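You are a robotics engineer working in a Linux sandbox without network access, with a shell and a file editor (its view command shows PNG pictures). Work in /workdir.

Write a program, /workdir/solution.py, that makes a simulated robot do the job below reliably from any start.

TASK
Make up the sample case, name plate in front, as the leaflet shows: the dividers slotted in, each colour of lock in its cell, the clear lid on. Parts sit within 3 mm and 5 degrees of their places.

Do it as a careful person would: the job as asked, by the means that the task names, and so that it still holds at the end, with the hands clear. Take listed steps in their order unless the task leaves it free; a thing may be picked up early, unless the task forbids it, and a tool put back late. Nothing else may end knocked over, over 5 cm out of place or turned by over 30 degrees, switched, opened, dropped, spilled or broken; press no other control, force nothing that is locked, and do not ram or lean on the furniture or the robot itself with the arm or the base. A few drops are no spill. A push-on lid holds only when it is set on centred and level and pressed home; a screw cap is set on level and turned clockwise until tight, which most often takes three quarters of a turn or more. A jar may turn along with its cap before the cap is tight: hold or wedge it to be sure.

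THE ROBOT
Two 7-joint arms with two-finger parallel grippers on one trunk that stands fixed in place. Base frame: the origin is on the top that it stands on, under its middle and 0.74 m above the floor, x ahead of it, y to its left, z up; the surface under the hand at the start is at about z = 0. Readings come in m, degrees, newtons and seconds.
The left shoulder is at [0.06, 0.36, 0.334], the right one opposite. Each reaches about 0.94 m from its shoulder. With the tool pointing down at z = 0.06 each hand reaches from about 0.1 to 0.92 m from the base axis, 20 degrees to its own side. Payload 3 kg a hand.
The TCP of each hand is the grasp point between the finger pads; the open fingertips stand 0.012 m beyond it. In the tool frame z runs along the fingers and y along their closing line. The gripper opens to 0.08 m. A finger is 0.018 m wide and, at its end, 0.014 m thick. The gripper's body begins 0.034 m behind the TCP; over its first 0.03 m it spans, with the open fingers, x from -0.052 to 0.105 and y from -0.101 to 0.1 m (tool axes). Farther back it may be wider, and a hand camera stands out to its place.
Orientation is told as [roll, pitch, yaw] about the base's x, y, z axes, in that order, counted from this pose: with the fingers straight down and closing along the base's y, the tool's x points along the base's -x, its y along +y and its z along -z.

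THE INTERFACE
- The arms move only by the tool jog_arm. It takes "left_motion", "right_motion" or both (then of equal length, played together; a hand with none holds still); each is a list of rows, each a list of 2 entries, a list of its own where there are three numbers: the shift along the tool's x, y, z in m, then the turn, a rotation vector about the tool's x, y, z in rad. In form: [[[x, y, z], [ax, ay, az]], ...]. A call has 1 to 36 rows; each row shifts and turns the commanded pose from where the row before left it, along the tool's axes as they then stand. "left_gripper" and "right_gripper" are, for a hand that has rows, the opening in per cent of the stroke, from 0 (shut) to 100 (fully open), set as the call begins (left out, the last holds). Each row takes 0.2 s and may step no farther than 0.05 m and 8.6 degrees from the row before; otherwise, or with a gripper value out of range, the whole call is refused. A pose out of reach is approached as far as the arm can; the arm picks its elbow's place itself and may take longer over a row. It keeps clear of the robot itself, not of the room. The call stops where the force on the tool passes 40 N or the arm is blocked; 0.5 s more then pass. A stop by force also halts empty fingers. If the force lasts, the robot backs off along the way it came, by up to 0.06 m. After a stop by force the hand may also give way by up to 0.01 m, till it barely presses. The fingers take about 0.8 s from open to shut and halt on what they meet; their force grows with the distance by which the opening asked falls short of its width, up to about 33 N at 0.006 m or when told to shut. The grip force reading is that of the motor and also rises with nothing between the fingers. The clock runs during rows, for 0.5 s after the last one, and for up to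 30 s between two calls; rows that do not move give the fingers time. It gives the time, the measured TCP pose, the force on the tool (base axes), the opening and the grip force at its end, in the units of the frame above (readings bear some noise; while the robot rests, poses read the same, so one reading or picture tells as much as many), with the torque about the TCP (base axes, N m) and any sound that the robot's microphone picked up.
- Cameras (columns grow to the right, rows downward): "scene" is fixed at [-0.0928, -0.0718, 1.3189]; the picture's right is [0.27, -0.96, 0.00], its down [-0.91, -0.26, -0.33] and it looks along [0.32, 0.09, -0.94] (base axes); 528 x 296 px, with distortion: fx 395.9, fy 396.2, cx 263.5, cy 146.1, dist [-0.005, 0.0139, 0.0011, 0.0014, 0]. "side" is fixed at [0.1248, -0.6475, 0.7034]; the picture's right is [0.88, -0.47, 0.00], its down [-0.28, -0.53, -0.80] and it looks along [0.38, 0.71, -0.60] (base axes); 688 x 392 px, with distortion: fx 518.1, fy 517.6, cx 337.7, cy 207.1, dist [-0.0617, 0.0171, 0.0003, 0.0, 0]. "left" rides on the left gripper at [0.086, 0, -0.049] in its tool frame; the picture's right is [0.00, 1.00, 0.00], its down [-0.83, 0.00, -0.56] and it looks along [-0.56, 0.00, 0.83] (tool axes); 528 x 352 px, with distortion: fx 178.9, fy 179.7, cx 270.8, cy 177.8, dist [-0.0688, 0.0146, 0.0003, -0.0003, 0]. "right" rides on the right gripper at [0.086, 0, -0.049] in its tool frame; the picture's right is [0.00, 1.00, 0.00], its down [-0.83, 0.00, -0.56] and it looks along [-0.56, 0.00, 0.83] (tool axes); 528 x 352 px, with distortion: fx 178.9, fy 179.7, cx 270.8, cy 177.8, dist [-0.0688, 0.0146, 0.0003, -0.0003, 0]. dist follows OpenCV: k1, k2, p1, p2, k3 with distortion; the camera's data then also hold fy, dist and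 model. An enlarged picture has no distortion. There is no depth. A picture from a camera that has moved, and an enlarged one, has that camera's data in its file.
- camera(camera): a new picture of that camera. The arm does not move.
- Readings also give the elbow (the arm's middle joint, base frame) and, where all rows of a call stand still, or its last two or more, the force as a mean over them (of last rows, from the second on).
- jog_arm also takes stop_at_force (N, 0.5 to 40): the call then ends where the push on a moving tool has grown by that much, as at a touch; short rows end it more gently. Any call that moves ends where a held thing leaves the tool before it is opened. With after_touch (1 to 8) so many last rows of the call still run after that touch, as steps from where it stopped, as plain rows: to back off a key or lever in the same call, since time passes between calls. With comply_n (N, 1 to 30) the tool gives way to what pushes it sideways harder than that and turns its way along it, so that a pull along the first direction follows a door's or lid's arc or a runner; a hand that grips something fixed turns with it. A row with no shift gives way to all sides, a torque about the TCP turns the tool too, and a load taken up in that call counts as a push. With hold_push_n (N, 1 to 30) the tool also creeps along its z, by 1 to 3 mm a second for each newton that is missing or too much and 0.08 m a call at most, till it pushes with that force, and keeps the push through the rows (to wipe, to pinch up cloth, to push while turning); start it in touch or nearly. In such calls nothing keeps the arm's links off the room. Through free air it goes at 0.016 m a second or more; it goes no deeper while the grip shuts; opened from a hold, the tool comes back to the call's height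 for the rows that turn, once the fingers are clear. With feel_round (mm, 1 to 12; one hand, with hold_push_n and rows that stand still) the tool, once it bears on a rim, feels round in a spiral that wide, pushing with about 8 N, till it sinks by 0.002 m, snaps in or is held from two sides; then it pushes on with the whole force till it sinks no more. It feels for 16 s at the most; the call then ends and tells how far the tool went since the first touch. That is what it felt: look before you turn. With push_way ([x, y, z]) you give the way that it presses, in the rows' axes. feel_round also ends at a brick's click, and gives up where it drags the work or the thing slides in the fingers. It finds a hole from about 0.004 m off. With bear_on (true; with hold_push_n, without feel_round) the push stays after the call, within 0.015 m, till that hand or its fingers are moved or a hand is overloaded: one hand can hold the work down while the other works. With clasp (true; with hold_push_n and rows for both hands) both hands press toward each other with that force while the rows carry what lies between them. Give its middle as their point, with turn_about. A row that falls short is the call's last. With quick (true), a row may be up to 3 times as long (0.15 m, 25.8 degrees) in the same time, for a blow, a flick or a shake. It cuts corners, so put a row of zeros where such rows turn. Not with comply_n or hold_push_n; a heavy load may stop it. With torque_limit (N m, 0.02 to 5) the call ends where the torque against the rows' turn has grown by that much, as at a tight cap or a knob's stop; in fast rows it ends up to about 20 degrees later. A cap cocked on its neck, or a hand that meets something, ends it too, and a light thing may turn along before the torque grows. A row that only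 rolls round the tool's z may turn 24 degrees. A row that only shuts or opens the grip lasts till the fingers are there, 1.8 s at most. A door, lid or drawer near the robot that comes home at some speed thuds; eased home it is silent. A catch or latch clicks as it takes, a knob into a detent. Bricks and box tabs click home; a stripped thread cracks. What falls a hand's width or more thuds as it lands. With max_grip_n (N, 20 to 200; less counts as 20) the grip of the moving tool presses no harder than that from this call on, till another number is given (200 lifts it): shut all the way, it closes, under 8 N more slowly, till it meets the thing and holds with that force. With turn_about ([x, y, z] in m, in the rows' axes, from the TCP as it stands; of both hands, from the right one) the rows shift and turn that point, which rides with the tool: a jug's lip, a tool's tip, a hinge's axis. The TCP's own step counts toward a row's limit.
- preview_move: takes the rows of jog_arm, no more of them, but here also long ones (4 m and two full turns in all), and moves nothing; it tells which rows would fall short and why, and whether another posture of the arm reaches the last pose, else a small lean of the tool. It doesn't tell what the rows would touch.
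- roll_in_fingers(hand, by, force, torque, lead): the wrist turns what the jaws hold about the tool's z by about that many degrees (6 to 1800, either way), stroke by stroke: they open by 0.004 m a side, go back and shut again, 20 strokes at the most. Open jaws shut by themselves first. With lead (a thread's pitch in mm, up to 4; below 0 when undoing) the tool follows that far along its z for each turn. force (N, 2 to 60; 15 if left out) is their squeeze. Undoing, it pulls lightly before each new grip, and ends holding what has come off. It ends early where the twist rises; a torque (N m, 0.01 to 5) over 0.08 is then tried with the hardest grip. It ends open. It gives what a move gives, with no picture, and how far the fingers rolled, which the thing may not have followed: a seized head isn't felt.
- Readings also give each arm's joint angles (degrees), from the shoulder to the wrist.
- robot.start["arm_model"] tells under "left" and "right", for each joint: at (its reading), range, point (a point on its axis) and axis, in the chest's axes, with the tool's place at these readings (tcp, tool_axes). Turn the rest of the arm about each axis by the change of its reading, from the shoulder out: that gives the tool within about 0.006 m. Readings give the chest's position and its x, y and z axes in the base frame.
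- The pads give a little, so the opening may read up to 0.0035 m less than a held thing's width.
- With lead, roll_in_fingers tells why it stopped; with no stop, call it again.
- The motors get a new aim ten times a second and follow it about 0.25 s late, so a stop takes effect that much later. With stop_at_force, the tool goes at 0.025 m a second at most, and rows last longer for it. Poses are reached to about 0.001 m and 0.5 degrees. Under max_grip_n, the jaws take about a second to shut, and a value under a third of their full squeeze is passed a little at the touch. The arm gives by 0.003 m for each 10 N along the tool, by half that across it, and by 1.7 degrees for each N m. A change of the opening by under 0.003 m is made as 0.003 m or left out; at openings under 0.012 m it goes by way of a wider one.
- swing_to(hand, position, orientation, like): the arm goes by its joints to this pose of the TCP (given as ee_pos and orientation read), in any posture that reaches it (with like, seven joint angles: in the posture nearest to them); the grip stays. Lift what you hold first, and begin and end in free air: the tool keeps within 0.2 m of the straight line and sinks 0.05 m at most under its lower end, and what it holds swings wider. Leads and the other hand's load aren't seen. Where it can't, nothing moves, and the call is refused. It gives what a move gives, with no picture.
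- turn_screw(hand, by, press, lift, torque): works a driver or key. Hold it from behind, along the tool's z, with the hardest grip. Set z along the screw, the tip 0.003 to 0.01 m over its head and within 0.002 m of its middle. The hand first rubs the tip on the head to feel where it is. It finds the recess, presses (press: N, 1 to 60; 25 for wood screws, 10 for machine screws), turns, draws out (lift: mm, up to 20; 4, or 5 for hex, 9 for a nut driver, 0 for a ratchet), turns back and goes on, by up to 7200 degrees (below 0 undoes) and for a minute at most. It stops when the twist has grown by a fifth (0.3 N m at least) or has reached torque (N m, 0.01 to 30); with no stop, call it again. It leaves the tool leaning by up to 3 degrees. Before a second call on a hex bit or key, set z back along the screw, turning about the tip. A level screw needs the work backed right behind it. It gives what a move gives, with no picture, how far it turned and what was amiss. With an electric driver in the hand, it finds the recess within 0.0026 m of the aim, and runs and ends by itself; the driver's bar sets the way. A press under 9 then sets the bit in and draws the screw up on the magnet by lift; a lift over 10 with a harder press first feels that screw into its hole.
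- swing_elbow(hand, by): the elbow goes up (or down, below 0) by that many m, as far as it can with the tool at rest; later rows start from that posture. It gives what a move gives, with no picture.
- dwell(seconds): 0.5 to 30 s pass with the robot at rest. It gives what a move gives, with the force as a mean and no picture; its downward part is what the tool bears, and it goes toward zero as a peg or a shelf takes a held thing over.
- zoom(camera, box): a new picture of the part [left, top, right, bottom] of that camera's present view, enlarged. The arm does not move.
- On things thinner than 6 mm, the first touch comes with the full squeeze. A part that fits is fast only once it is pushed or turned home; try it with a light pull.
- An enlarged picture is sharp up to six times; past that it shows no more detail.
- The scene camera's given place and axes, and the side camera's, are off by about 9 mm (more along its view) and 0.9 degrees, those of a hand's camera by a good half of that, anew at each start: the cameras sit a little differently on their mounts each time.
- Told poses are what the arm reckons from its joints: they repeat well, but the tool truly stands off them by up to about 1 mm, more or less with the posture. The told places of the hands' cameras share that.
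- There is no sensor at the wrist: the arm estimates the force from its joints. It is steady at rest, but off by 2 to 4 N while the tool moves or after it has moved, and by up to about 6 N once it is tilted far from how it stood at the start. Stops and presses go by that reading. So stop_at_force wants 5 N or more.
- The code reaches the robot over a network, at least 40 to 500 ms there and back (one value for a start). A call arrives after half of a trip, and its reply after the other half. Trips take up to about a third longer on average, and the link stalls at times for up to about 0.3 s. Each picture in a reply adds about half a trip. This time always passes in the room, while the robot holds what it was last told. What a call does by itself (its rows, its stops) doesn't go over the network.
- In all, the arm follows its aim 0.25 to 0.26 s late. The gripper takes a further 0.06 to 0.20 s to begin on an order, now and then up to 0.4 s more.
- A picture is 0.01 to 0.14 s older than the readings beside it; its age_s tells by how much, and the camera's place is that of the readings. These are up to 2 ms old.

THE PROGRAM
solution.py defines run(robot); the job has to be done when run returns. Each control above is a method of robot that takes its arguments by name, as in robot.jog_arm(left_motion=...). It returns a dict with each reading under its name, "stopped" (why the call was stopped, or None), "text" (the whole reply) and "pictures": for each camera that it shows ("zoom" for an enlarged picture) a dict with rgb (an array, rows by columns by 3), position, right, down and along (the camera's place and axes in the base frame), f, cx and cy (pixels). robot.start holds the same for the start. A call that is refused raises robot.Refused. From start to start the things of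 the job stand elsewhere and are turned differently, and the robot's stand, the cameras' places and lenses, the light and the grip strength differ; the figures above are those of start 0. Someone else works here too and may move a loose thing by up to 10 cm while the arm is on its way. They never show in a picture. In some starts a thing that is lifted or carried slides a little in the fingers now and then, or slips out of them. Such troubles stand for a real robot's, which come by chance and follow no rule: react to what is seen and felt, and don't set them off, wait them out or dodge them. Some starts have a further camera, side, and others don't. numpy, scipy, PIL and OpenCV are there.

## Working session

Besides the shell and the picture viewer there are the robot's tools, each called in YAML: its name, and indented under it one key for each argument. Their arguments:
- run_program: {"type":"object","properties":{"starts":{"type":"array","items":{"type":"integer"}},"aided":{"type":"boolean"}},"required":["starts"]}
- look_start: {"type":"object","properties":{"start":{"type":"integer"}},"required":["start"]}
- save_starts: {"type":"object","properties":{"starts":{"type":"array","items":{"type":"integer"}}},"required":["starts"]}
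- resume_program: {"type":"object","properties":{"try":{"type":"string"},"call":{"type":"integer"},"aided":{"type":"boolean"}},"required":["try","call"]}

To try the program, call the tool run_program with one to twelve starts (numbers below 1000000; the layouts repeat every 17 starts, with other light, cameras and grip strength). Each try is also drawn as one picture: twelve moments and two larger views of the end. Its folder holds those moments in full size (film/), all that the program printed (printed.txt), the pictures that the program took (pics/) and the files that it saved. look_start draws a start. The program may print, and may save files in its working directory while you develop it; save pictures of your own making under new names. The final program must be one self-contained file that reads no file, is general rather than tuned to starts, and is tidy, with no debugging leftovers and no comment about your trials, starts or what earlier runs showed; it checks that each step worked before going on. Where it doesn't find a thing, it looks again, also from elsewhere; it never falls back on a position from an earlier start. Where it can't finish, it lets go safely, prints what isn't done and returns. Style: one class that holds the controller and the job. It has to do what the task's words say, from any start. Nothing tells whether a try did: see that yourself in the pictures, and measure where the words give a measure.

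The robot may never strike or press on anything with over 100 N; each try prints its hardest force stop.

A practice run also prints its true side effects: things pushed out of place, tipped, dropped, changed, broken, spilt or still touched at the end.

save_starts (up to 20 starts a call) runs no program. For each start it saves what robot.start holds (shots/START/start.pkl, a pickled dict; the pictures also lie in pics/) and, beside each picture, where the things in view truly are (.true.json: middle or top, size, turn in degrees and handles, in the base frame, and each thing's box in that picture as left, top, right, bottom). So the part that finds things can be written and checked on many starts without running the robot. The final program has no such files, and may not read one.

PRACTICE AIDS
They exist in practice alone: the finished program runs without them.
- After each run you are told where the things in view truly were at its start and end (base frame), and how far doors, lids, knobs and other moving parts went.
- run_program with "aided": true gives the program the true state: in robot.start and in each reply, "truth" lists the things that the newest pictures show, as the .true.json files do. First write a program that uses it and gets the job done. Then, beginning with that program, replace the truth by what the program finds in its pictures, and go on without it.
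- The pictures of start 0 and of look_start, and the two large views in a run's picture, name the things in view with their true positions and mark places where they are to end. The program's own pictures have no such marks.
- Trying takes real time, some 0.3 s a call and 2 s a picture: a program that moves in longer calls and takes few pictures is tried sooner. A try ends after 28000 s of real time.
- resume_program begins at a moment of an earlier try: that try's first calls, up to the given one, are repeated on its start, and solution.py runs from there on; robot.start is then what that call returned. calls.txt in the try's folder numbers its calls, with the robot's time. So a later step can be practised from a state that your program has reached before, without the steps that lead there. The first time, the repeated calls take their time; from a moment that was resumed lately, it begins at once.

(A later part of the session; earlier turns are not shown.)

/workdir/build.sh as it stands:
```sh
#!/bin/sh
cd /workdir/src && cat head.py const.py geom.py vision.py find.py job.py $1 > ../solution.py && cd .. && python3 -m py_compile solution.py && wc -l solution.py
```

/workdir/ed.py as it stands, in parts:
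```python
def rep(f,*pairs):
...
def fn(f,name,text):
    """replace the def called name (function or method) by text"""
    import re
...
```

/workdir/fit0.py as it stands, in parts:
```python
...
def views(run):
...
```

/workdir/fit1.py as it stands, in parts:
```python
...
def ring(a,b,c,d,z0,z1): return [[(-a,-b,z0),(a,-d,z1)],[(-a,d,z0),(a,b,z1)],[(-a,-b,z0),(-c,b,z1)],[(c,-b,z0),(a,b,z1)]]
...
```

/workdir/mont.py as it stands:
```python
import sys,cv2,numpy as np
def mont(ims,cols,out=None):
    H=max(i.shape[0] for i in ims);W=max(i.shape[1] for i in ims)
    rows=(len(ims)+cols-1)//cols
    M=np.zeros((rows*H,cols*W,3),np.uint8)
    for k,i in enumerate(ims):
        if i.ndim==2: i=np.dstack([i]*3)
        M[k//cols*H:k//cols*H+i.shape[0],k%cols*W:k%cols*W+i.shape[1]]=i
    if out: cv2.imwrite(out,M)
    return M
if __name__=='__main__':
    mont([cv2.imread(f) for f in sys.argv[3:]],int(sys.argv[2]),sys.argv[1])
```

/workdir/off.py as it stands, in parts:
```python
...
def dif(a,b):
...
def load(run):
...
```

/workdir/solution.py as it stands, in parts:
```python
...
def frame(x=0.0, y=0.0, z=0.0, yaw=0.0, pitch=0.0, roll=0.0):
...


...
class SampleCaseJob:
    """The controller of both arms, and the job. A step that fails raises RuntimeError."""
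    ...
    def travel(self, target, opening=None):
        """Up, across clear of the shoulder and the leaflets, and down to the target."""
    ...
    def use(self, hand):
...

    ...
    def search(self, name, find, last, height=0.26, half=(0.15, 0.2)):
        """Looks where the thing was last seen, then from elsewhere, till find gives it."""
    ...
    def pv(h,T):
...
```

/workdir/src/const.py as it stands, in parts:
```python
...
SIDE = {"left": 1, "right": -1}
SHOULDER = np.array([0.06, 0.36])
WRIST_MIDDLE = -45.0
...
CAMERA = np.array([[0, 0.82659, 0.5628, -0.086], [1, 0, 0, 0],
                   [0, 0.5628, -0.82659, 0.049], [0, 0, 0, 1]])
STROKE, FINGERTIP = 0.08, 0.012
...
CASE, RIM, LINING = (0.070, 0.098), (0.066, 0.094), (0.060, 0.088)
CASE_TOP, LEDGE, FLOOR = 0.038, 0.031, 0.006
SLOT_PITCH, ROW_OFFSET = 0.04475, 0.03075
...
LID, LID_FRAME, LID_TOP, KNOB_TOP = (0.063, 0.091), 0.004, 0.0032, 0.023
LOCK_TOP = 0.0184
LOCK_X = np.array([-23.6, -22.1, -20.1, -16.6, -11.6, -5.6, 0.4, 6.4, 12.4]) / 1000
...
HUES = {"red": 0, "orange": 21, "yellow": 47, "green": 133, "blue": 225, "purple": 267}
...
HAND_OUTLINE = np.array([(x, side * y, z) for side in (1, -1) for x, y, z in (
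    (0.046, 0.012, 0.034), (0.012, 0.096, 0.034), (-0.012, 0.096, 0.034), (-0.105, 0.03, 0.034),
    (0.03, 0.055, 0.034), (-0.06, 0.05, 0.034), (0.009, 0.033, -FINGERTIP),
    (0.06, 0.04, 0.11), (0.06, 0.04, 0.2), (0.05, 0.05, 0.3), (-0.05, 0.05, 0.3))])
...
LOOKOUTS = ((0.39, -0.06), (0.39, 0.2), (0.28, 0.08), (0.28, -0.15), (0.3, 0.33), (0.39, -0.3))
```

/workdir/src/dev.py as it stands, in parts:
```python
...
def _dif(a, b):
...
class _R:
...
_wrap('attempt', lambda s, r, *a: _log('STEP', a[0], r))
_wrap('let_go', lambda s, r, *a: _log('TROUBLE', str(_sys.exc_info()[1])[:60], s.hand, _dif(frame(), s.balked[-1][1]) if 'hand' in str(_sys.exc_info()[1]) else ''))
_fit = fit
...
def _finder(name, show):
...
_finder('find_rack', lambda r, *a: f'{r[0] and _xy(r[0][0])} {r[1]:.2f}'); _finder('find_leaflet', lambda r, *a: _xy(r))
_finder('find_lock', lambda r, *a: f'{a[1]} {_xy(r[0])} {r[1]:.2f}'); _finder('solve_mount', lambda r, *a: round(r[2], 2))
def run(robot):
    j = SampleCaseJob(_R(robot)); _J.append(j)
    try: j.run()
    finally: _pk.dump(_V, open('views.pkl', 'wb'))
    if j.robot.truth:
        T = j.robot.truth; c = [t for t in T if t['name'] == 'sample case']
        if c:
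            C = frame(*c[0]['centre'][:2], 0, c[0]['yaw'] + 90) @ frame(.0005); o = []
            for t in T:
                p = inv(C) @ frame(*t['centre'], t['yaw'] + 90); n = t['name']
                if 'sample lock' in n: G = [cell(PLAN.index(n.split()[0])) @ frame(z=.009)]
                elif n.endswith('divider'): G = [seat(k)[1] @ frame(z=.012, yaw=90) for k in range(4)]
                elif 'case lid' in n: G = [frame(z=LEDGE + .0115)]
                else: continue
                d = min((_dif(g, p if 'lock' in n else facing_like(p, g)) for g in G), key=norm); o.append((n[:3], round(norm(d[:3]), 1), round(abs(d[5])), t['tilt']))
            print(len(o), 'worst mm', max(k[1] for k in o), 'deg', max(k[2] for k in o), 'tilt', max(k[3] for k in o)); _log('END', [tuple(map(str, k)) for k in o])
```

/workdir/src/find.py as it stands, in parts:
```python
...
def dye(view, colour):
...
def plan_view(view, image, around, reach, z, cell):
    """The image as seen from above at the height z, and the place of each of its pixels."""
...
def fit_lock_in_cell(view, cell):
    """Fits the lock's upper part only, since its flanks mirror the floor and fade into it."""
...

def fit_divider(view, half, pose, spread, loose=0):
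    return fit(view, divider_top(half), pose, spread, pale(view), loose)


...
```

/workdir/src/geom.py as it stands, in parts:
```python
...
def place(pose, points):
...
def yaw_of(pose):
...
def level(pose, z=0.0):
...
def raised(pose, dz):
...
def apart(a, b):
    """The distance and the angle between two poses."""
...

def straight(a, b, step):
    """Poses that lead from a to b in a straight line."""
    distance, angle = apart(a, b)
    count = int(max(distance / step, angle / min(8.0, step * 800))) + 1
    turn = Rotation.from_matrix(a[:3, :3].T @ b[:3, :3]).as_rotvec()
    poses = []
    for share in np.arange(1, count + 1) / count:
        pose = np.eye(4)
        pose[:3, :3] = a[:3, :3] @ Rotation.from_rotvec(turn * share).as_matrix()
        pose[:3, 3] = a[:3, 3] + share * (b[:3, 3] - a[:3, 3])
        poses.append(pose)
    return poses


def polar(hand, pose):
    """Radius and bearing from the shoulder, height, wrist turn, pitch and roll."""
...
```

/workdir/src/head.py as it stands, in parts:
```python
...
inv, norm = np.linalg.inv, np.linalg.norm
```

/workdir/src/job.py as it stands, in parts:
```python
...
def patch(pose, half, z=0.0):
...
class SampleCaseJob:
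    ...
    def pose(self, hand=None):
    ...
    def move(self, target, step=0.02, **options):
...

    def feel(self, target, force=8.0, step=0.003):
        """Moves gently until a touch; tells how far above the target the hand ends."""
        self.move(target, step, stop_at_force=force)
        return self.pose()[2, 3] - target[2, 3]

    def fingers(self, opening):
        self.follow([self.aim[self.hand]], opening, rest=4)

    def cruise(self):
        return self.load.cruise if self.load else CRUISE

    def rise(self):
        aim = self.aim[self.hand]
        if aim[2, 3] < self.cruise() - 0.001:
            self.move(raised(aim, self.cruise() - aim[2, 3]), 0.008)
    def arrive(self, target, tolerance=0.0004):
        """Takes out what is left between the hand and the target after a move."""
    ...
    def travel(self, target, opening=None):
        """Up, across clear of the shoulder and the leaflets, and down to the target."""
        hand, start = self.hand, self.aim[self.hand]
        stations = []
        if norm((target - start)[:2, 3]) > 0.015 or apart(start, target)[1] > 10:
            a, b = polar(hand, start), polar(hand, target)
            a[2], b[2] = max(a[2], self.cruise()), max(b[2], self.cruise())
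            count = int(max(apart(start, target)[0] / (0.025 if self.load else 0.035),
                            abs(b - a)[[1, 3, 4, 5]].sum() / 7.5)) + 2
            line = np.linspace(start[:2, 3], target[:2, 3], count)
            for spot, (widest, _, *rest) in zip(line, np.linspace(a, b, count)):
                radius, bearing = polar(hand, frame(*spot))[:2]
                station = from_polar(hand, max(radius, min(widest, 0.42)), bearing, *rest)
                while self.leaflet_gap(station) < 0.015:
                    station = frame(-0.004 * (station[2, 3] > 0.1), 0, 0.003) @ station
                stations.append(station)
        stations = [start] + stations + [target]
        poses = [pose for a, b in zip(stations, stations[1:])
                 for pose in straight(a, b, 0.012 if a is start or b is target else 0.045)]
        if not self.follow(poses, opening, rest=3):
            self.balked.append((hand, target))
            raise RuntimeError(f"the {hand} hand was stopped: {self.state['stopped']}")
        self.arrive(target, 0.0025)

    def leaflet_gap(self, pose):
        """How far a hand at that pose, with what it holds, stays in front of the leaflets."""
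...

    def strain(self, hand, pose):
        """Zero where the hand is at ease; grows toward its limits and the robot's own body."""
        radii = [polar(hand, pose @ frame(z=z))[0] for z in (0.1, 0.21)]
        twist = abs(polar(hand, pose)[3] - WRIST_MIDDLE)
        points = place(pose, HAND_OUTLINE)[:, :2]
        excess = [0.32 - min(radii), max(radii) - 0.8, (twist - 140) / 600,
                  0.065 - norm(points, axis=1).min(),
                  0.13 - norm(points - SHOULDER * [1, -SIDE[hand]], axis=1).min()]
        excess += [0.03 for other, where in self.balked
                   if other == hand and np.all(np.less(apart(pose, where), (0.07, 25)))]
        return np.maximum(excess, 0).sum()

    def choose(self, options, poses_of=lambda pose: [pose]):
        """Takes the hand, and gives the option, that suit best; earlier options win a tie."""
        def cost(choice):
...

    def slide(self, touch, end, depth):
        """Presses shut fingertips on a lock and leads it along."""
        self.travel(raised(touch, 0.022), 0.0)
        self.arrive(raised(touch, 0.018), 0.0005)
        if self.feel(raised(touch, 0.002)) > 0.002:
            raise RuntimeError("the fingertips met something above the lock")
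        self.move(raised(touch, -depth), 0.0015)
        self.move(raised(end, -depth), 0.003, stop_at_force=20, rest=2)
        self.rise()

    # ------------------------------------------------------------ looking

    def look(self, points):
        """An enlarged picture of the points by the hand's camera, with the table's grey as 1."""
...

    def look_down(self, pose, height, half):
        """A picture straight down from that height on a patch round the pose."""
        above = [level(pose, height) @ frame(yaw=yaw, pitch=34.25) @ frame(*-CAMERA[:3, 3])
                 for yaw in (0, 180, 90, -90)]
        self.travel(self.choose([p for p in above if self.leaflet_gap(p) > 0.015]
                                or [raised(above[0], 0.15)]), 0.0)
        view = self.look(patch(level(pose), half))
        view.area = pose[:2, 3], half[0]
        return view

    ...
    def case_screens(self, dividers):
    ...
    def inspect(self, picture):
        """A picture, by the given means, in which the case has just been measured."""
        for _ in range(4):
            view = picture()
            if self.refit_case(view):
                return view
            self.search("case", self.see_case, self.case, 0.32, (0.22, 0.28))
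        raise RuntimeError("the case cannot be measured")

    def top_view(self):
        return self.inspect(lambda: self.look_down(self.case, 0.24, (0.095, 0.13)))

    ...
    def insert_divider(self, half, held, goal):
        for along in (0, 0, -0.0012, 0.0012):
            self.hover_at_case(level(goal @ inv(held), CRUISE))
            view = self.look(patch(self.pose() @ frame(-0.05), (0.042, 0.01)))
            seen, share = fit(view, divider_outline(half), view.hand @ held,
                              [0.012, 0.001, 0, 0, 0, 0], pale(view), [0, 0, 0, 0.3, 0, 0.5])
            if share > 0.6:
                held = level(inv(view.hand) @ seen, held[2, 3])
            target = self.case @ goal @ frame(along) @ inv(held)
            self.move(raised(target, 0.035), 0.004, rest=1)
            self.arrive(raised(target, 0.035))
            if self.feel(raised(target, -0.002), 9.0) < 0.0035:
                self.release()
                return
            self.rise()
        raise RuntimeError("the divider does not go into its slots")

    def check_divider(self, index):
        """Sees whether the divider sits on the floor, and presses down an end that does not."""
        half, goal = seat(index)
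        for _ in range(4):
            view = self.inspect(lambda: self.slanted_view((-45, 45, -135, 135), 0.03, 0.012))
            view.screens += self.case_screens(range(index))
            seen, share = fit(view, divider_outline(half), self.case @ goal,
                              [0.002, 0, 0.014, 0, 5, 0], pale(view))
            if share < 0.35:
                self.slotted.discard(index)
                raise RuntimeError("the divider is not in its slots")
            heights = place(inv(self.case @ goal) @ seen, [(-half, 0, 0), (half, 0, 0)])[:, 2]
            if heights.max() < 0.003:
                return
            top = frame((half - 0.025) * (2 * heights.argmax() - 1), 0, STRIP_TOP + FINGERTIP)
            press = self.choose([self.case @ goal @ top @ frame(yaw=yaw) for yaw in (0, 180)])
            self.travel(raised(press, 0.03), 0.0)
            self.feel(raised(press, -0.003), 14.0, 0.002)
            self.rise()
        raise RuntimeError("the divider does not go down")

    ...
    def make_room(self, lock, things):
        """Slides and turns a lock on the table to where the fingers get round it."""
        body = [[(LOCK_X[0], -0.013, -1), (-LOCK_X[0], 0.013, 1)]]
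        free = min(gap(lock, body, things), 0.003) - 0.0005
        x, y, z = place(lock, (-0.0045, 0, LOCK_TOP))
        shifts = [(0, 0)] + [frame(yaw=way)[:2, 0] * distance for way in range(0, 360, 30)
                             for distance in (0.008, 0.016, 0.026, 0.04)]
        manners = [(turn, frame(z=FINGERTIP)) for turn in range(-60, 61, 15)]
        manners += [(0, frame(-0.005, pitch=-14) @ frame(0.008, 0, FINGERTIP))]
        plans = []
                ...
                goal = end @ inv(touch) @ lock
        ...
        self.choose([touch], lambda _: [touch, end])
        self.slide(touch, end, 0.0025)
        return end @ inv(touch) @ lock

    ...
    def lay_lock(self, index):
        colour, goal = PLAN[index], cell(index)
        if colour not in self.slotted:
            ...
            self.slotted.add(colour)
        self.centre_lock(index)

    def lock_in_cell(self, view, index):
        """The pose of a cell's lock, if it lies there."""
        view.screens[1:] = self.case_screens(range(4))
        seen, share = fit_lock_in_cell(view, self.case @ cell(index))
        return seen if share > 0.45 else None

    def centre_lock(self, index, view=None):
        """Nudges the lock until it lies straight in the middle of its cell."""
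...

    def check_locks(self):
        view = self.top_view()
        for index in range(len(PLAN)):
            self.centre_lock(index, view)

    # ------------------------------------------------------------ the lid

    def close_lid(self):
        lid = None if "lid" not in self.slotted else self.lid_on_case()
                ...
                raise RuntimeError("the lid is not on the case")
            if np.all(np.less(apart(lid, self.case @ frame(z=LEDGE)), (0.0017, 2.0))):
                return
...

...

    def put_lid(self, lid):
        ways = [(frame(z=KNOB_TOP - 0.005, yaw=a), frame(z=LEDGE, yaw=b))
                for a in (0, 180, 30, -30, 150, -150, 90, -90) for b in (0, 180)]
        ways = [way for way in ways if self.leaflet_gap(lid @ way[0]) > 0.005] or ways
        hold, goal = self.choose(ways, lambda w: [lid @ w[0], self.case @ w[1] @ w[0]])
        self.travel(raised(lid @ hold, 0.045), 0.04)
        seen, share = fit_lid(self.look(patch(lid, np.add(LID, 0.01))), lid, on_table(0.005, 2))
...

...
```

resume_program:
  try: "015_start44"
  call: 306

```text
start 44: the program ran to its end; ended at 692 s after 60 calls; force stops 0; side effects: none; picture: runs/016_start44/film.png
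truly, at the start (base frame, m): sample case middle [0.236, -0.065, 0.019], turned -103.0 degrees; long divider middle [0.375, 0.194, 0.017], turned -107.0 degrees; short divider middle [0.283, 0.223, 0.017], turned -107.0 degrees; short divider middle [0.314, 0.213, 0.017], turned -107.0 degrees; short divider middle [0.345, 0.204, 0.017], turned -107.0 degrees; red sample lock middle [0.442, -0.021, 0.009], turned -81.0 degrees; orange sample lock middle [0.386, -0.07, 0.009], turned -92.0 degrees; yellow sample lock middle [0.488, -0.177, 0.009], turned -85.0 degrees; green sample lock middle [0.301, 0.102, 0.009], turned -103.0 degrees; blue sample lock middle [0.381, -0.191, 0.009], turned -101.0 degrees; purple sample lock middle [0.451, -0.119, 0.009], turned -96.0 degrees; white sample lock middle [0.371, 0.012, 0.009], turned -82.0 degrees; black sample lock middle [0.446, 0.089, 0.009], turned -85.0 degrees; clear case lid middle [0.122, 0.178, 0.012], turned -114.0 degrees; sample leaflet middle [0.591, 0.069, 0.133], turned -89.0 degrees; lock leaflet middle [0.589, -0.42, 0.133], turned -90.0 degrees
truly, at the end (base frame, m): sample case middle [0.236, -0.065, 0.019], turned -103.0 degrees; long divider middle [0.237, -0.065, 0.018], turned -103.0 degrees; short divider middle [0.247, -0.021, 0.018], turned 167.0 degrees; short divider middle [0.237, -0.065, 0.018], turned 167.0 degrees; short divider middle [0.226, -0.109, 0.018], turned -13.0 degrees; red sample lock middle [0.281, -0.007, 0.015], turned -102.0 degrees; orange sample lock middle [0.271, -0.05, 0.015], turned -103.0 degrees; yellow sample lock middle [0.262, -0.094, 0.015], turned -103.0 degrees; green sample lock middle [0.252, -0.138, 0.015], turned -104.0 degrees; blue sample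 lock middle [0.22, 0.007, 0.015], turned -102.0 degrees; purple sample lock middle [0.211, -0.037, 0.015], turned -103.0 degrees; white sample lock middle [0.202, -0.081, 0.015], turned -103.0 degrees; black sample lock middle [0.192, -0.125, 0.015], turned -103.0 degrees; clear case lid middle [0.122, 0.178, 0.012], turned -114.0 degrees; divider holder middle [0.329, 0.209, 0.007], turned -107.0 degrees; sample leaflet middle [0.591, 0.069, 0.133], turned -89.0 degrees
[-2.7, -24.2, -20.6, 141.0, -9.5, 62.0, 8.1] [66.7, 12.5, 4.5, 130.2, 49.8, 46.2, 56.7]
```

```bash
cd /workdir && head -1 runs/016_start44/pv.txt | cut -c1-700; python3 - <<'E'
import re
for l in open('/workdir/runs/016_start44/pv.txt'):
    m=re.match(r'(\w+ \(.*?\) \S+ \S+ \S+) (.*)',l);t=m.group(2)
    if m.group(1).endswith(' 180'): continue
    r=re.findall(r'row \d+: (.*?degrees)',t)
    print(m.group(1),'|',('OK' if 'fall short' not in t else r[-1].replace(' (1 is at the shoulder)','')+(' [other posture]' if 'no clear' not in t else ''))[:150])
E
```

```text
right (0.123, 0.178) 0 0 0 right hand would fall short: row 6 (row 6: the arm would meet the robot's body; short by 0.016 m and 0.0 degrees; no clear posture reaches the last pose from here; it does with the tool turned by [11.0, 11.0, 0.0] degrees about the base axes)
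right (0.123, 0.178) 0 0 0 | the arm would meet the robot's body; short by 0.016 m and 0.0 degrees
right (0.123, 0.178) 15 -90 0 | OK
right (0.123, 0.178) 15 -45 0 | OK
right (0.123, 0.178) 15 0 0 | the arm would meet the robot's body; short by 0.004 m and 0.0 degrees
right (0.123, 0.178) 30 -90 0 | OK
right (0.123, 0.178) 30 -45 0 | OK
right (0.123, 0.178) 30 0 0 | OK
right (0.15, 0.262) 0 0 0 | the arm would meet the robot's body; short by 0.039 m and 0.0 degrees
right (0.15, 0.262) 15 -90 0 | the arm would meet the robot's body; short by 0.033 m and 36.0 degrees
right (0.15, 0.262) 15 -45 0 | the arm would meet the robot's body; short by 0.029 m and 6.0 degrees
right (0.15, 0.262) 15 0 0 | the arm would meet the robot's body; short by 0.027 m and 2.0 degrees
right (0.15, 0.262) 30 -90 0 | the arm would meet the robot's body; short by 0.042 m and 47.0 degrees
right (0.15, 0.262) 30 -45 0 | the arm would meet the robot's body; short by 0.006 m and 1.0 degrees
right (0.15, 0.262) 30 0 0 | the arm would meet the robot's body; short by 0.02 m and 2.0 degrees
left (0.123, 0.178) 0 0 0 | the arm would meet the robot's body; short by 0.014 m and 0.0 degrees
left (0.123, 0.178) 15 -90 0 | OK
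left (0.123, 0.178) 15 -45 0 | OK
left (0.123, 0.178) 15 0 0 | the arm would meet the robot's body; short by 0.005 m and 0.0 degrees
left (0.123, 0.178) 30 -90 0 | OK
left (0.123, 0.178) 30 -45 0 | OK
left (0.123, 0.178) 30 0 0 | OK
left (0.15, 0.262) 0 0 0 | joint 4 at its end; short by 0.026 m and 0.0 degrees
left (0.15, 0.262) 15 -90 0 | joint 4 at its end; short by 0.035 m and 14.0 degrees
left (0.15, 0.262) 15 -45 0 | joint 4 at its end; short by 0.035 m and 7.0 degrees
left (0.15, 0.262) 15 0 0 | joint 4 at its end; short by 0.007 m and 0.0 degrees
left (0.15, 0.262) 30 -90 0 | the arm would meet the robot's body; short by 0.038 m and 15.0 degrees
left (0.15, 0.262) 30 -45 0 | the arm would meet the robot's body; short by 0.009 m and 2.0 degrees
left (0.15, 0.262) 30 0 0 | the arm would meet the robot's body; short by 0.019 m and 2.0 degrees
```

```bash
cd /workdir && ls runs/015_start44/film | tail -5; python3 - <<'E'
import cv2,glob
F=sorted(glob.glob('/workdir/runs/015_start44/film/*'));im=cv2.imread('/workdir/runs/015_start44/film.png');print(im.shape)
h=im.shape[0];cv2.imwrite('/workdir/v/a.png',im[int(h*.58):])
s=open('/workdir/solution.py').read().split("    f=open('pv.txt'")[0]
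s+='''
    import re
    def short(t):
        r=re.findall(r'row 6: (.*?); short by ([.\\d]+) m',t)
        return '  .' if not r else f"{float(r[-1][1])*1000:3.0f}"+('b' if 'body' in r[-1][0] else 'j' if 'joint' in r[-1][0] else '?')
    for h in ('right','left'):
      j.use(h);j.travel(frame(.3,.1,.1,0))
      for yaw,tilt,way in ((0,0,0),(180,0,0),(-90,0,0),(0,20,0),(0,20,-45),(0,35,-45),(0,35,0)):
        print(h,yaw,tilt,way,*[short(pv(h,frame(x,y,.02,way,tilt)@frame(yaw=yaw))) for x,y in ((.13,0),(.1,.1),(.06,.18),(.1,.18),(.13,.24),(.17,.3),(.2,.36),(.2,.42))])
'''
open('/workdir/solution.py','w').write(s)
E
```

```text
07_329s.png
08_409s.png
09_507s.png
10_627s.png
11_771s.png
(1000, 1280, 3)
```

View /workdir/v/a.png

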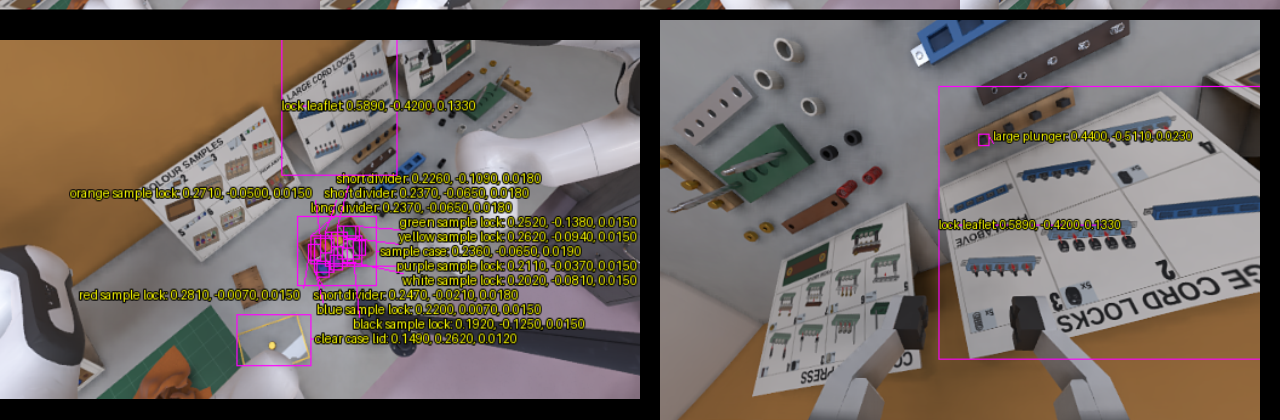

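resume_program:
  try: "015_start44"
  call: 306

```text
start 44: the program ran to its end; ended at 697 s after 116 calls; force stops 0; side effects: none; picture: runs/017_start44/film.png
truly, at the start (base frame, m): sample case middle [0.236, -0.065, 0.019], turned -103.0 degrees; long divider middle [0.375, 0.194, 0.017], turned -107.0 degrees; short divider middle [0.283, 0.223, 0.017], turned -107.0 degrees; short divider middle [0.314, 0.213, 0.017], turned -107.0 degrees; short divider middle [0.345, 0.204, 0.017], turned -107.0 degrees; red sample lock middle [0.442, -0.021, 0.009], turned -81.0 degrees; orange sample lock middle [0.386, -0.07, 0.009], turned -92.0 degrees; yellow sample lock middle [0.488, -0.177, 0.009], turned -85.0 degrees; green sample lock middle [0.301, 0.102, 0.009], turned -103.0 degrees; blue sample lock middle [0.381, -0.191, 0.009], turned -101.0 degrees; purple sample lock middle [0.451, -0.119, 0.009], turned -96.0 degrees; white sample lock middle [0.371, 0.012, 0.009], turned -82.0 degrees; black sample lock middle [0.446, 0.089, 0.009], turned -85.0 degrees; clear case lid middle [0.122, 0.178, 0.012], turned -114.0 degrees; sample leaflet middle [0.591, 0.069, 0.133], turned -89.0 degrees; lock leaflet middle [0.589, -0.42, 0.133], turned -90.0 degrees
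truly, at the end (base frame, m): sample case middle [0.236, -0.065, 0.019], turned -103.0 degrees; long divider middle [0.237, -0.065, 0.018], turned -103.0 degrees; short divider middle [0.247, -0.021, 0.018], turned 167.0 degrees; short divider middle [0.237, -0.065, 0.018], turned 167.0 degrees; short divider middle [0.226, -0.109, 0.018], turned -13.0 degrees; red sample lock middle [0.281, -0.007, 0.015], turned -102.0 degrees; orange sample lock middle [0.271, -0.05, 0.015], turned -103.0 degrees; yellow sample lock middle [0.262, -0.094, 0.015], turned -103.0 degrees; green sample lock middle [0.252, -0.138, 0.015], turned -104.0 degrees; blue sample lock middle [0.22, 0.007, 0.015], turned -102.0 degrees; purple sample lock middle [0.211, -0.037, 0.015], turned -103.0 degrees; white sample lock middle [0.202, -0.081, 0.015], turned -103.0 degrees; black sample lock middle [0.192, -0.125, 0.015], turned -103.0 degrees; clear case lid middle [0.122, 0.178, 0.012], turned -114.0 degrees; divider holder middle [0.329, 0.209, 0.007], turned -107.0 degrees; sample leaflet middle [0.591, 0.069, 0.133], turned -89.0 degrees
[-2.7, -24.2, -20.6, 141.0, -9.5, 62.0, 8.1] [66.7, 12.5, 4.5, 130.2, 49.8, 46.2, 56.7]
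right 0 0 0  14b   .   .  37b   .   .   .   .
right 180 0 0   .   .  37b  19b  28b  35b  27b  31?
right -90 0 0   6b   .   .  15b   .   .   .  59b
right 0 20 0   .   .   .  24b  35b   .   .   .
right 0 20 -45   .   .  41b   .   .   .   .  50?
right 0 35 -45   .   .   .   .  31b  45b   .  28b
right 0 35 0   .   .   .  13b  24b  36b  35b  35?
left 0 0 0  12b   .  34b  25b   .   .   .   .
left 180 0 0   .   .  30b  27b   .   .   .   .
left -90 0 0   6b   .   .  37b   .   .   .   .
left 0 20 0   .   .  31b  18b   .   .   .  50b
left 0 20 -45   .   .   .   .   .   .   .   .
left 0 35 -45   .   .   .   .  26b   .   .  30b
left 0 35 0   .   .  29b  10b  29b  38b  23b   .
```

```bash
cd /workdir && cat > t7.py <<'E'
from off import *
import sys
R=[]
for run in sorted(sum([glob.glob('runs/'+a) for a in sys.argv[1:]],[])):
    L=pickle.load(open(run+'/views.pkl','rb'))
    for n,v in enumerate(L):
        if v['tag'].startswith('lay_lock') and v['fits']:
            h0=inv(v['hand'])@v['fits'][0][1];d=dif(v['fits'][0][1],v['fits'][0][2])
            f=[f for w in L[n+1:n+3] for f in w['fits'] if f[0]=='sample lock']
            if f: e=dif(f[0][1],f[0][2]);R.append((abs(yaw_of(h0)),inv(h0)[0,3]*1000,d[0],d[2],d[4],e[0],e[5],int(run.split('start')[1])))
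R=np.array(R)
for y in (0,180):
    r=R[abs(R[:,0]-y)<5];print(y,len(r),(r[:,5]>2.5).sum(),r[:,5].mean())
print(R[R[:,5]>2.5][:30].round(1));print(np.median(R[(R[:,5]<2.5)&(R[:,0]<5)],0))
E
python3 t7.py '01[45]*'
```

```text
0 122 24 0.7476595193322706
180 5 0 0.08000224000187517
[[ 0.  -3.3 -2.7  1.5  1.8  2.7  5.3 13. ]
 [ 0.  -2.9 -2.5  1.4  2.   5.5 -2.1 15. ]
 [ 0.  -2.8 -1.   1.3  2.   4.  -1.1 15. ]
 [ 0.  -3.4 -2.5  1.4  1.7  2.9  4.4 15. ]
 [ 0.  -4.1 -1.1  0.7  1.2  3.8  1.7 18. ]
 [ 0.  -3.7 -4.7  0.1  3.5  4.4  0.1 18. ]
 [ 0.  -2.9  1.1 -0.3  0.   5.2 -2.3 18. ]
 [ 0.  -3.2 -0.7  0.4  1.   4.7  1.2 23. ]
 [ 0.  -3.3 -0.9  0.8  1.3  3.9  1.2 23. ]
 [ 0.  -3.3 -0.6  0.  -1.9  3.5  6.  23. ]
 [ 0.  -3.5 -1.7  1.4  1.5  4.2 -1.5 25. ]
 [ 0.  -3.1 -3.8  1.1  1.7  4.2 -2.7 25. ]
 [ 0.  -3.5 -3.8  0.9  1.6  5.7 -3.  25. ]
 [ 0.  -3.4 -0.6  0.5  1.7  3.2  0.6 28. ]
 [ 0.  -3.4 -0.6  0.6  1.8  4.4  0.2 36. ]
 [ 0.  -3.7 -0.6  0.1  1.4  5.1 -0.6 36. ]
 [ 0.  -3.5 -1.4  0.7  1.2  3.3 -1.2 37. ]
 [ 0.  -3.3  0.2  0.3 -0.7  5.6  5.5 37. ]
 [ 0.  -3.5 -1.   0.5  1.2  5.   1.  41. ]
 [ 0.  -3.8 -0.5  0.5  1.1  4.7 -0.1 41. ]
 [ 0.  -2.8 -1.1  0.7  1.2  5.7 -1.8 48. ]
 [ 0.  -3.  -3.3  0.5  6.3  3.8  1.5  5. ]
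 [ 0.  -3.4 -1.3  0.7  1.7  4.1  0.   5. ]
 [ 0.  -3.3 -0.6  0.4  1.4  2.7 -1.9 50. ]]
[ 0.   -3.53 -0.96  0.69  1.49 -0.05 -0.57 25.  ]
```

```bash
cd /workdir
python3 - <<'E'
from ed import *
fn('job','feel','''
    def feel(self, target, force=8.0, step=0.003):
        """Moves gently until a touch; tells how far above the target the hand ends.

        The force is only an estimate, so an early touch counts when it comes again.
        """
        height = np.inf
        for _ in range(4):
            self.move(target, step, stop_at_force=force)
            before, height = height, self.pose()[2, 3] - target[2, 3]
            if height < 0.0035 or before - height < 0.0015:
                break
        return height
''')
rep('job','''            for spot, (widest, _, *rest) in zip(line, np.linspace(a, b, count)):
''','''            course = np.linspace(a, b, count)
            upright = np.sin(np.linspace(0, np.pi, count)) * abs(b - a)[3] / 90
            course[:, 4:] *= np.maximum(1 - upright, 0)[:, None]
            for spot, (widest, _, *rest) in zip(line, course):
''','''        for along in (0, 0, -0.0012, 0.0012):''','''        for _ in range(4):''','goal @ frame(along) @ inv(held)','goal @ inv(held)',
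'9.0) < 0.0035:','9.0) < 0.009:',
'''            self.feel(raised(press, -0.003), 14.0, 0.002)
            self.rise()
''','''            height = self.feel(raised(press, -0.003), 14.0, 0.002) - 0.003
            self.rise()
            if abs(height) < 0.0015:
                return
''')
fn('job','strain','''
    def strain(self, hand, pose):
        """Zero where the hand is at ease; grows toward its limits and the robot's own body."""
        palm, wrist = pose @ frame(z=0.1), pose @ frame(z=0.21)
        radii = polar(hand, palm)[0], polar(hand, wrist)[0]
        twist = abs(polar(hand, pose)[3] - WRIST_MIDDLE)
        points, other = place(pose, HAND_OUTLINE)[:, :2], SHOULDER * [1, -SIDE[hand]]
        excess = [0.32 - min(radii), max(radii) - 0.8, (twist - 140) / 600,
                  0.05 - points[:, 0].min(), 0.15 - wrist[0, 3],
                  0.085 - norm(points - other, axis=1).min(), 0.185 - norm(wrist[:2, 3] - other)]
        excess += [0.03 for which, where in self.balked
                   if which == hand and np.all(np.less(apart(pose, where), (0.03, 18)))]
        return np.maximum(excess, 0).sum()
''')
fn('job','slide','''
    def slide(self, touch, end, depth):
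        """Leads a thing along under shut fingertips; tells whether they got down onto it."""
        self.travel(raised(touch, 0.028), 0.0)
        self.arrive(raised(touch, 0.024), 0.0005)
        down = self.feel(raised(touch, 0.002)) < 0.002
        if down:
            self.move(raised(touch, -depth), 0.0015)
            self.move(raised(end, -depth), 0.003, stop_at_force=20, rest=2)
        self.rise()
        return down
''')
fn('job','look_down','''
    def look_down(self, pose, height, half, subject=None):
        """A picture straight down from above the pose, of a patch round it or the subject."""
        above = [level(pose, height) @ frame(yaw=yaw, pitch=34.25) @ frame(*-CAMERA[:3, 3])
                 for yaw in (0, 180, 90, -90)]
        self.travel(self.choose([p for p in above if self.leaflet_gap(p) > 0.015]
                                or [max(above, key=self.leaflet_gap)]), 0.0)
        view = self.look(patch(level(pose) if subject is None else subject, half))
        view.area = pose[:2, 3], half[0]
        return view
''')
fn('job','top_view','''
    def top_view(self, spot=np.eye(4), height=0.24):
        half = np.add(CASE, 0.03)
        return self.inspect(lambda: self.look_down(self.case @ spot, height, half, self.case))
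''')
fn('job','lock_in_cell','''
    def lock_in_cell(self, view, index):
        """The pose of a cell's lock, if it lies flat there."""
        view.screens[1:] = self.case_screens(range(4))
        seen, share = fit_lock_in_cell(view, self.case @ cell(index))
        return seen if share > 0.45 else None
''')
fn('job','centre_lock','''
    def centre_lock(self, index):
        """Nudges the lock until it lies flat and straight in the middle of its cell."""
        for count in range(7):
            self.top_view(cell(index), 0.21)
            goal = self.case @ cell(index)
            view = self.look(patch(goal, (0.04, 0.03), LOCK_TOP))
            middle = colour_in_cell(view, goal, PLAN[index])
            if middle is None:
                self.slotted.discard(PLAN[index])
                raise RuntimeError("the lock is not in its cell")
            lock = self.lock_in_cell(view, index)
            if lock is not None and near(lock, goal, *((0.0014, 2) if count < 3 else (0.002, 3.2))):
                return
            if lock is None or not self.nudge(lock, goal, 0.0018 + 0.0003 * count):
                self.tip_in(index, middle)
        raise RuntimeError("the lock does not stay in the middle of its cell")

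    def nudge(self, lock, goal, depth):
        aside = (inv(goal) @ lock @ frame(LOCK_MIDDLE))[1, 3]
        spot = frame(LOCK_MIDDLE, -aside / 2, LOCK_TOP + FINGERTIP)
        spot = self.choose([spot, spot @ frame(yaw=180)], lambda spot: [goal @ spot])
        return self.slide(lock @ spot, goal @ spot, depth)

    def tip_in(self, index, middle):
        """Brushes a lock off the wall or divider that it leans on, and presses it down."""
        lean = middle[:2] - [LOCK_MIDDLE, 0]
        side = np.sign(lean) * (abs(lean) == abs(lean).max())
        start, end = cell(index) @ frame(*side * 0.052), cell(index) @ frame(*side * 0.029)
        height = FINGERTIP + 0.0015 + (CASE_TOP if any(abs(start[:2, 3]) > (0.05, 0.06)) else LEDGE)
        turn = self.choose([frame(), frame(yaw=180)], lambda turn: [self.case @ start @ turn])
        start, end = (self.case @ level(pose, height) @ turn for pose in (start, end))
        self.travel(raised(start, 0.015), 0.0)
        if self.feel(start) < 0.002:
            self.move(end, 0.002, stop_at_force=10)
        self.rise()
        press = self.case @ cell(index) @ frame(LOCK_MIDDLE, 0, LOCK_TOP + FINGERTIP) @ turn
        self.slide(press, press, 0.0)
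''')
fn('job','check_locks','''
    def check_locks(self):
        view = self.top_view()
        seen = [(self.lock_in_cell(view, index), self.case @ cell(index)) for index in range(8)]
        for index, (lock, goal) in enumerate(seen):
            if lock is None or not near(lock, goal, 0.002, 3):
                self.lay_lock(index)
''')
rep('geom','def straight(a, b, step):','''def near(a, b, distance, angle=180):
    return bool(np.all(np.less_equal(apart(a, b), (distance, angle))))


def straight(a, b, step):''')
rep('const','LOCK_TOP = 0.0184','LOCK_TOP, LOCK_MIDDLE = 0.0184, -0.0045')
rep('job','np.all(np.less(apart(pose, where), (0.03, 18)))','near(pose, where, 0.03, 18)','np.all(np.less(apart(lid, self.case @ frame(z=LEDGE)), (0.0017, 2.0)))','near(lid, self.case @ frame(z=LEDGE), 0.0017, 2)',
'place(lock, (-0.0045, 0, LOCK_TOP))','place(lock, (LOCK_MIDDLE, 0, LOCK_TOP))',
'''        self.slide(touch, end, 0.0025)
        return end @ inv(touch) @ lock''','''        return end @ inv(touch) @ lock if self.slide(touch, end, 0.0025) else lock''',
'colour, goal = PLAN[index], cell(index)','colour, goal = PLAN[index], cell(index) @ frame(-0.0006)',
'''    def put_lid(self, lid):
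        ways = [(frame(z=KNOB_TOP - 0.005, yaw=a), frame(z=LEDGE, yaw=b))
                for a in (0, 180, 30, -30, 150, -150, 90, -90) for b in (0, 180)]
        ways = [way for way in ways if self.leaflet_gap(lid @ way[0]) > 0.005] or ways
        hold, goal = self.choose(ways, lambda w: [lid @ w[0], self.case @ w[1] @ w[0]])
''','''    def draw_lid(self, lid):
        """Draws the lid a little toward the middle of the table, by a corner."""
        way = np.subtract(LOOKOUTS[2], lid[:2, 3])
        touch = self.choose([frame(*corner, yaw) for yaw in range(-90, 181, 45) for corner in
                             patch(lid, np.subtract(LID, 0.025), LID_TOP + FINGERTIP)])
        self.slide(touch, frame(*0.02 * way / norm(way)) @ touch, 0.003)

    def put_lid(self, lid):
        ways = [(frame(0, 0, KNOB_TOP - low, yaw, lean), frame(z=LEDGE, yaw=turn))
                for lean, low in ((0, 0.005), (20, 0.003), (33, 0.002))
                for yaw in (0, 180, 30, -30, 150, -150, 60, -60, 120, -120, 90, -90)
                for turn in (0, 180)]
        ways = [way for way in ways if self.leaflet_gap(lid @ way[0]) > 0.005] or ways
        hold, goal = self.choose(ways, lambda way: [lid @ way[0], self.case @ way[1] @ way[0]])
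        if self.strain(self.hand, lid @ hold) > 0.008:
            self.draw_lid(lid)
            raise RuntimeError("the lid's knob was out of reach")
''')
rep('find','def fit_divider(','''def colour_in_cell(view, cell, colour):
    """The middle, in the cell's frame, of a broad patch of that colour; None without one."""
    red, _, blue = cv2.split(cv2.blur(view.rgb, (5, 5)))
    shade = dye(view, colour) if colour in HUES else np.float32(blue > 0.92 * red)
    plan, points = plan_view(view, shade, cell[:2, 3], 0.05, FLOOR + LOCK_TOP, 0.001)
    points = place(inv(cell), points)
    inside = (abs(points[..., :2]) < (0.036, 0.026)).all(2)
    depth = cv2.distanceTransform(np.uint8((plan > 0.3) & inside), cv2.DIST_L2, 3)
    return points[depth > 0.7 * depth.max()].mean(0) if depth.max() > 5.5 else None


def fit_divider(''')
rep('dev',"_dif(frame(), s.balked[-1][1]) if","(_dif(frame(), s.balked[-1][1]), _dif(s.balked[-1][1], s.pose()), s.state[s.hand + '_joint angles']) if",
"_finder('solve_mount'","_finder('colour_in_cell', lambda r, *a: r is not None and r[:2] * 1000); _finder('solve_mount'")
E
cat > t8.py <<'E'
from off import *
import sys
from collections import defaultdict
PLAN='red orange yellow green blue purple white black'.split()
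cell=lambda i:frame(ROW_OFFSET*(1 if i<4 else -1),SLOT_PITCH*(1.5-i%4),FLOOR)
for run in sorted(glob.glob('runs/01[45]*')):
    V=[v for v in load(run) if 'top_view' in v.tag and any(f[0]=='sample lock' for f in v.fits)]
    if not V: continue
    o=[]
    for v in (V[0],V[-1]):
        C=v.fits[0][2];v.screens=v.screens[:1]
        r=[colour_in_cell(v,C@cell(i),c) for i,c in enumerate(PLAN)]
        o.append(' '.join('-' if m is None else f'{m[0]*1000:.0f},{m[1]*1000:.0f}' for m in r))
    print(run[-7:],' | '.join(o))
E
python3 t8.py
```

```text
start10 -9,-1 - - - - - - - | -10,-1 -11,0 - - - - - -
start13 -10,-2 - - - - - - - | -10,-1 -12,0 -11,0 -12,1 -8,-1 -12,-1 -9,1 -9,1
start15 -4,-2 - - - - - - - | -9,-2 -11,0 -9,0 -10,2 -8,-2 -11,0 -8,0 -8,0
_start4 -10,-1 - - - - - - - | -10,-2 -11,-0 -11,0 -12,2 -9,-1 -12,-0 -5,1 -9,1
_start9 -11,-1 - - - - - - - | -10,-2 -12,1 -10,1 -11,2 -9,-1 -12,-0 -10,1 -8,2
start18 -9,-2 - - - - - - - | -9,-2 -11,-1 -10,-0 -10,2 -10,-1 -9,-0 -8,1 -7,-1
start23 -5,-1 - - - - - - - | -9,-2 -12,-1 -10,0 -11,2 -8,-2 -10,1 -7,0 -8,1
start25 -8,-3 - - - - - - - | -9,-2 -12,-0 -10,1 -11,2 -3,-2 -11,-1 -8,1 -4,1
start28 -10,-1 - - - - - - - | -9,-1 -12,-0 -9,1 -11,2 -8,-1 -11,0 -8,1 -8,0
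start29 -10,-2 - - - - - - - | -9,-2 -12,-1 -10,2 -11,2 -9,-1 -12,-0 -9,0 -9,0
start36 -10,-2 - - - - - - - | -9,-2 -11,0 -10,1 -11,1 -10,-2 -10,-0 -9,0 -7,1
start37 -7,-1 - - - - - - - | -9,-2 -12,0 -9,0 -10,2 8,-1 - - -
start41 -9,-1 - - - - - - - | -4,-1 -11,0 -9,1 -12,2 -9,-1 -8,-1 -7,1 -4,0
start44 -10,-2 - - - - - - - | -10,-2 -12,-0 -9,0 -11,1 -10,-1 -11,-1 -8,-1 -7,1
start48 -10,-3 - - - - - - - | -10,-2 -11,-0 -10,0 -11,1 -8,-2 -11,-0 -9,1 -8,1
_start5 -4,-2 - - - - - - - | -9,-2 -12,-1 -11,1 -10,1 -8,-1 -10,-0 -9,0 -8,2
start50 -10,-2 - - - - - - - | -10,-2 -12,1 -9,1 -10,2 -9,-1 -11,0 -10,1 -8,2
```

```bash
cd /workdir && python3 - <<'E'
from ed import *
rep('job','lean = middle[:2] - [LOCK_MIDDLE, 0]','lean = middle[:2] - [2 * LOCK_MIDDLE, 0]')
rep('dev','''    j = SampleCaseJob(_R(robot)); _J.append(j)
''','''    j = SampleCaseJob(_R(robot)); _J.append(j)
    if '_ONLY' in globals():
        import re as _re
        if 'left' not in robot.start.get('pictures', {}): j.robot.start = dict(robot.start, pictures={h: robot.camera(camera=h)['pictures'][h] for h in SIDE})
        j.state.update(robot.dwell(seconds=.5)); j.aim = {h: j.pose(h) for h in SIDE}
        _a = j.attempt; j.slotted |= _DONE; j.attempt = lambda n, *a: _a(n, *a) if _re.search('camera|table|' + _ONLY, n) else True
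''')
E
cat > res.sh <<'E'
#!/bin/sh
# res.sh 'regex of steps' 'python set of parts already placed'
cd /workdir && ./build.sh dev.py && echo "_ONLY='$1'; _DONE=set(${2:-[]})" >> solution.py
E
chmod +x res.sh; ./res.sh 'blue|black' '["blue"]'
```

```text
1490 solution.py
```

resume_program:
  try: "015_start37"
  call: 470
  aided: true

```text
start 37: the program ran to its end; ended at 2298 s after 741 calls; force stops 2, the hardest at 40 N; side effects: none; picture: runs/018_start37/film.png
truly, at the start (base frame, m): sample case middle [0.27, -0.037, 0.019], turned -84.0 degrees; long divider middle [0.49, 0.22, 0.017], turned -91.0 degrees; short divider middle [0.394, 0.222, 0.017], turned -91.0 degrees; short divider middle [0.426, 0.221, 0.017], turned -91.0 degrees; short divider middle [0.458, 0.22, 0.017], turned -91.0 degrees; red sample lock middle [0.493, -0.023, 0.009], turned -93.0 degrees; orange sample lock middle [0.405, -0.075, 0.009], turned -97.0 degrees; yellow sample lock middle [0.489, -0.19, 0.009], turned 21.0 degrees; green sample lock middle [0.407, 0.05, 0.009], turned -63.0 degrees; blue sample lock middle [0.385, -0.183, 0.009], turned -51.0 degrees; purple sample lock middle [0.493, -0.116, 0.009], turned -75.0 degrees; white sample lock middle [0.412, -0.014, 0.009], turned -77.0 degrees; black sample lock middle [0.485, 0.061, 0.009], turned -69.0 degrees; clear case lid middle [0.287, 0.189, 0.012], turned -86.0 degrees; sample leaflet middle [0.641, 0.076, 0.133], turned -90.0 degrees; lock leaflet middle [0.639, -0.42, 0.133], turned -90.0 degrees
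truly, at the end (base frame, m): sample case middle [0.272, -0.034, 0.019], turned -85.0 degrees; long divider middle [0.273, -0.033, 0.018], turned -85.0 degrees; short divider middle [0.268, 0.011, 0.018], turned -175.0 degrees; short divider middle [0.272, -0.034, 0.018], turned -175.0 degrees; short divider middle [0.277, -0.078, 0.018], turned -175.0 degrees; red sample lock middle [0.298, 0.035, 0.015], turned -84.0 degrees; orange sample lock middle [0.301, -0.009, 0.015], turned -85.0 degrees; yellow sample lock middle [0.306, -0.054, 0.015], turned -85.0 degrees; green sample lock middle [0.31, -0.098, 0.015], turned -85.0 degrees; blue sample lock middle [0.237, 0.03, 0.015], turned -85.0 degrees; purple sample lock middle [0.493, -0.116, 0.009], turned -75.0 degrees; white sample lock middle [0.412, -0.014, 0.009], turned -77.0 degrees; black sample lock middle [0.247, -0.104, 0.015], turned -87.0 degrees; clear case lid middle [0.287, 0.189, 0.012], turned -86.0 degrees; large plunger middle [0.49, -0.511, 0.023], turned -90.0 degrees; large plunger middle [0.49, -0.465, 0.023], turned -90.0 degrees
lay in the blue lock: the lock does not stay in the middle of its cell
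lay in the blue lock: the lock does not stay in the middle of its cell
lay in the blue lock: the lock does not stay in the middle of its cell
lay in the black lock: the lock does not stay in the middle of its cell
The case is made up.
13 worst mm 272.8 deg 10 tilt 0
```

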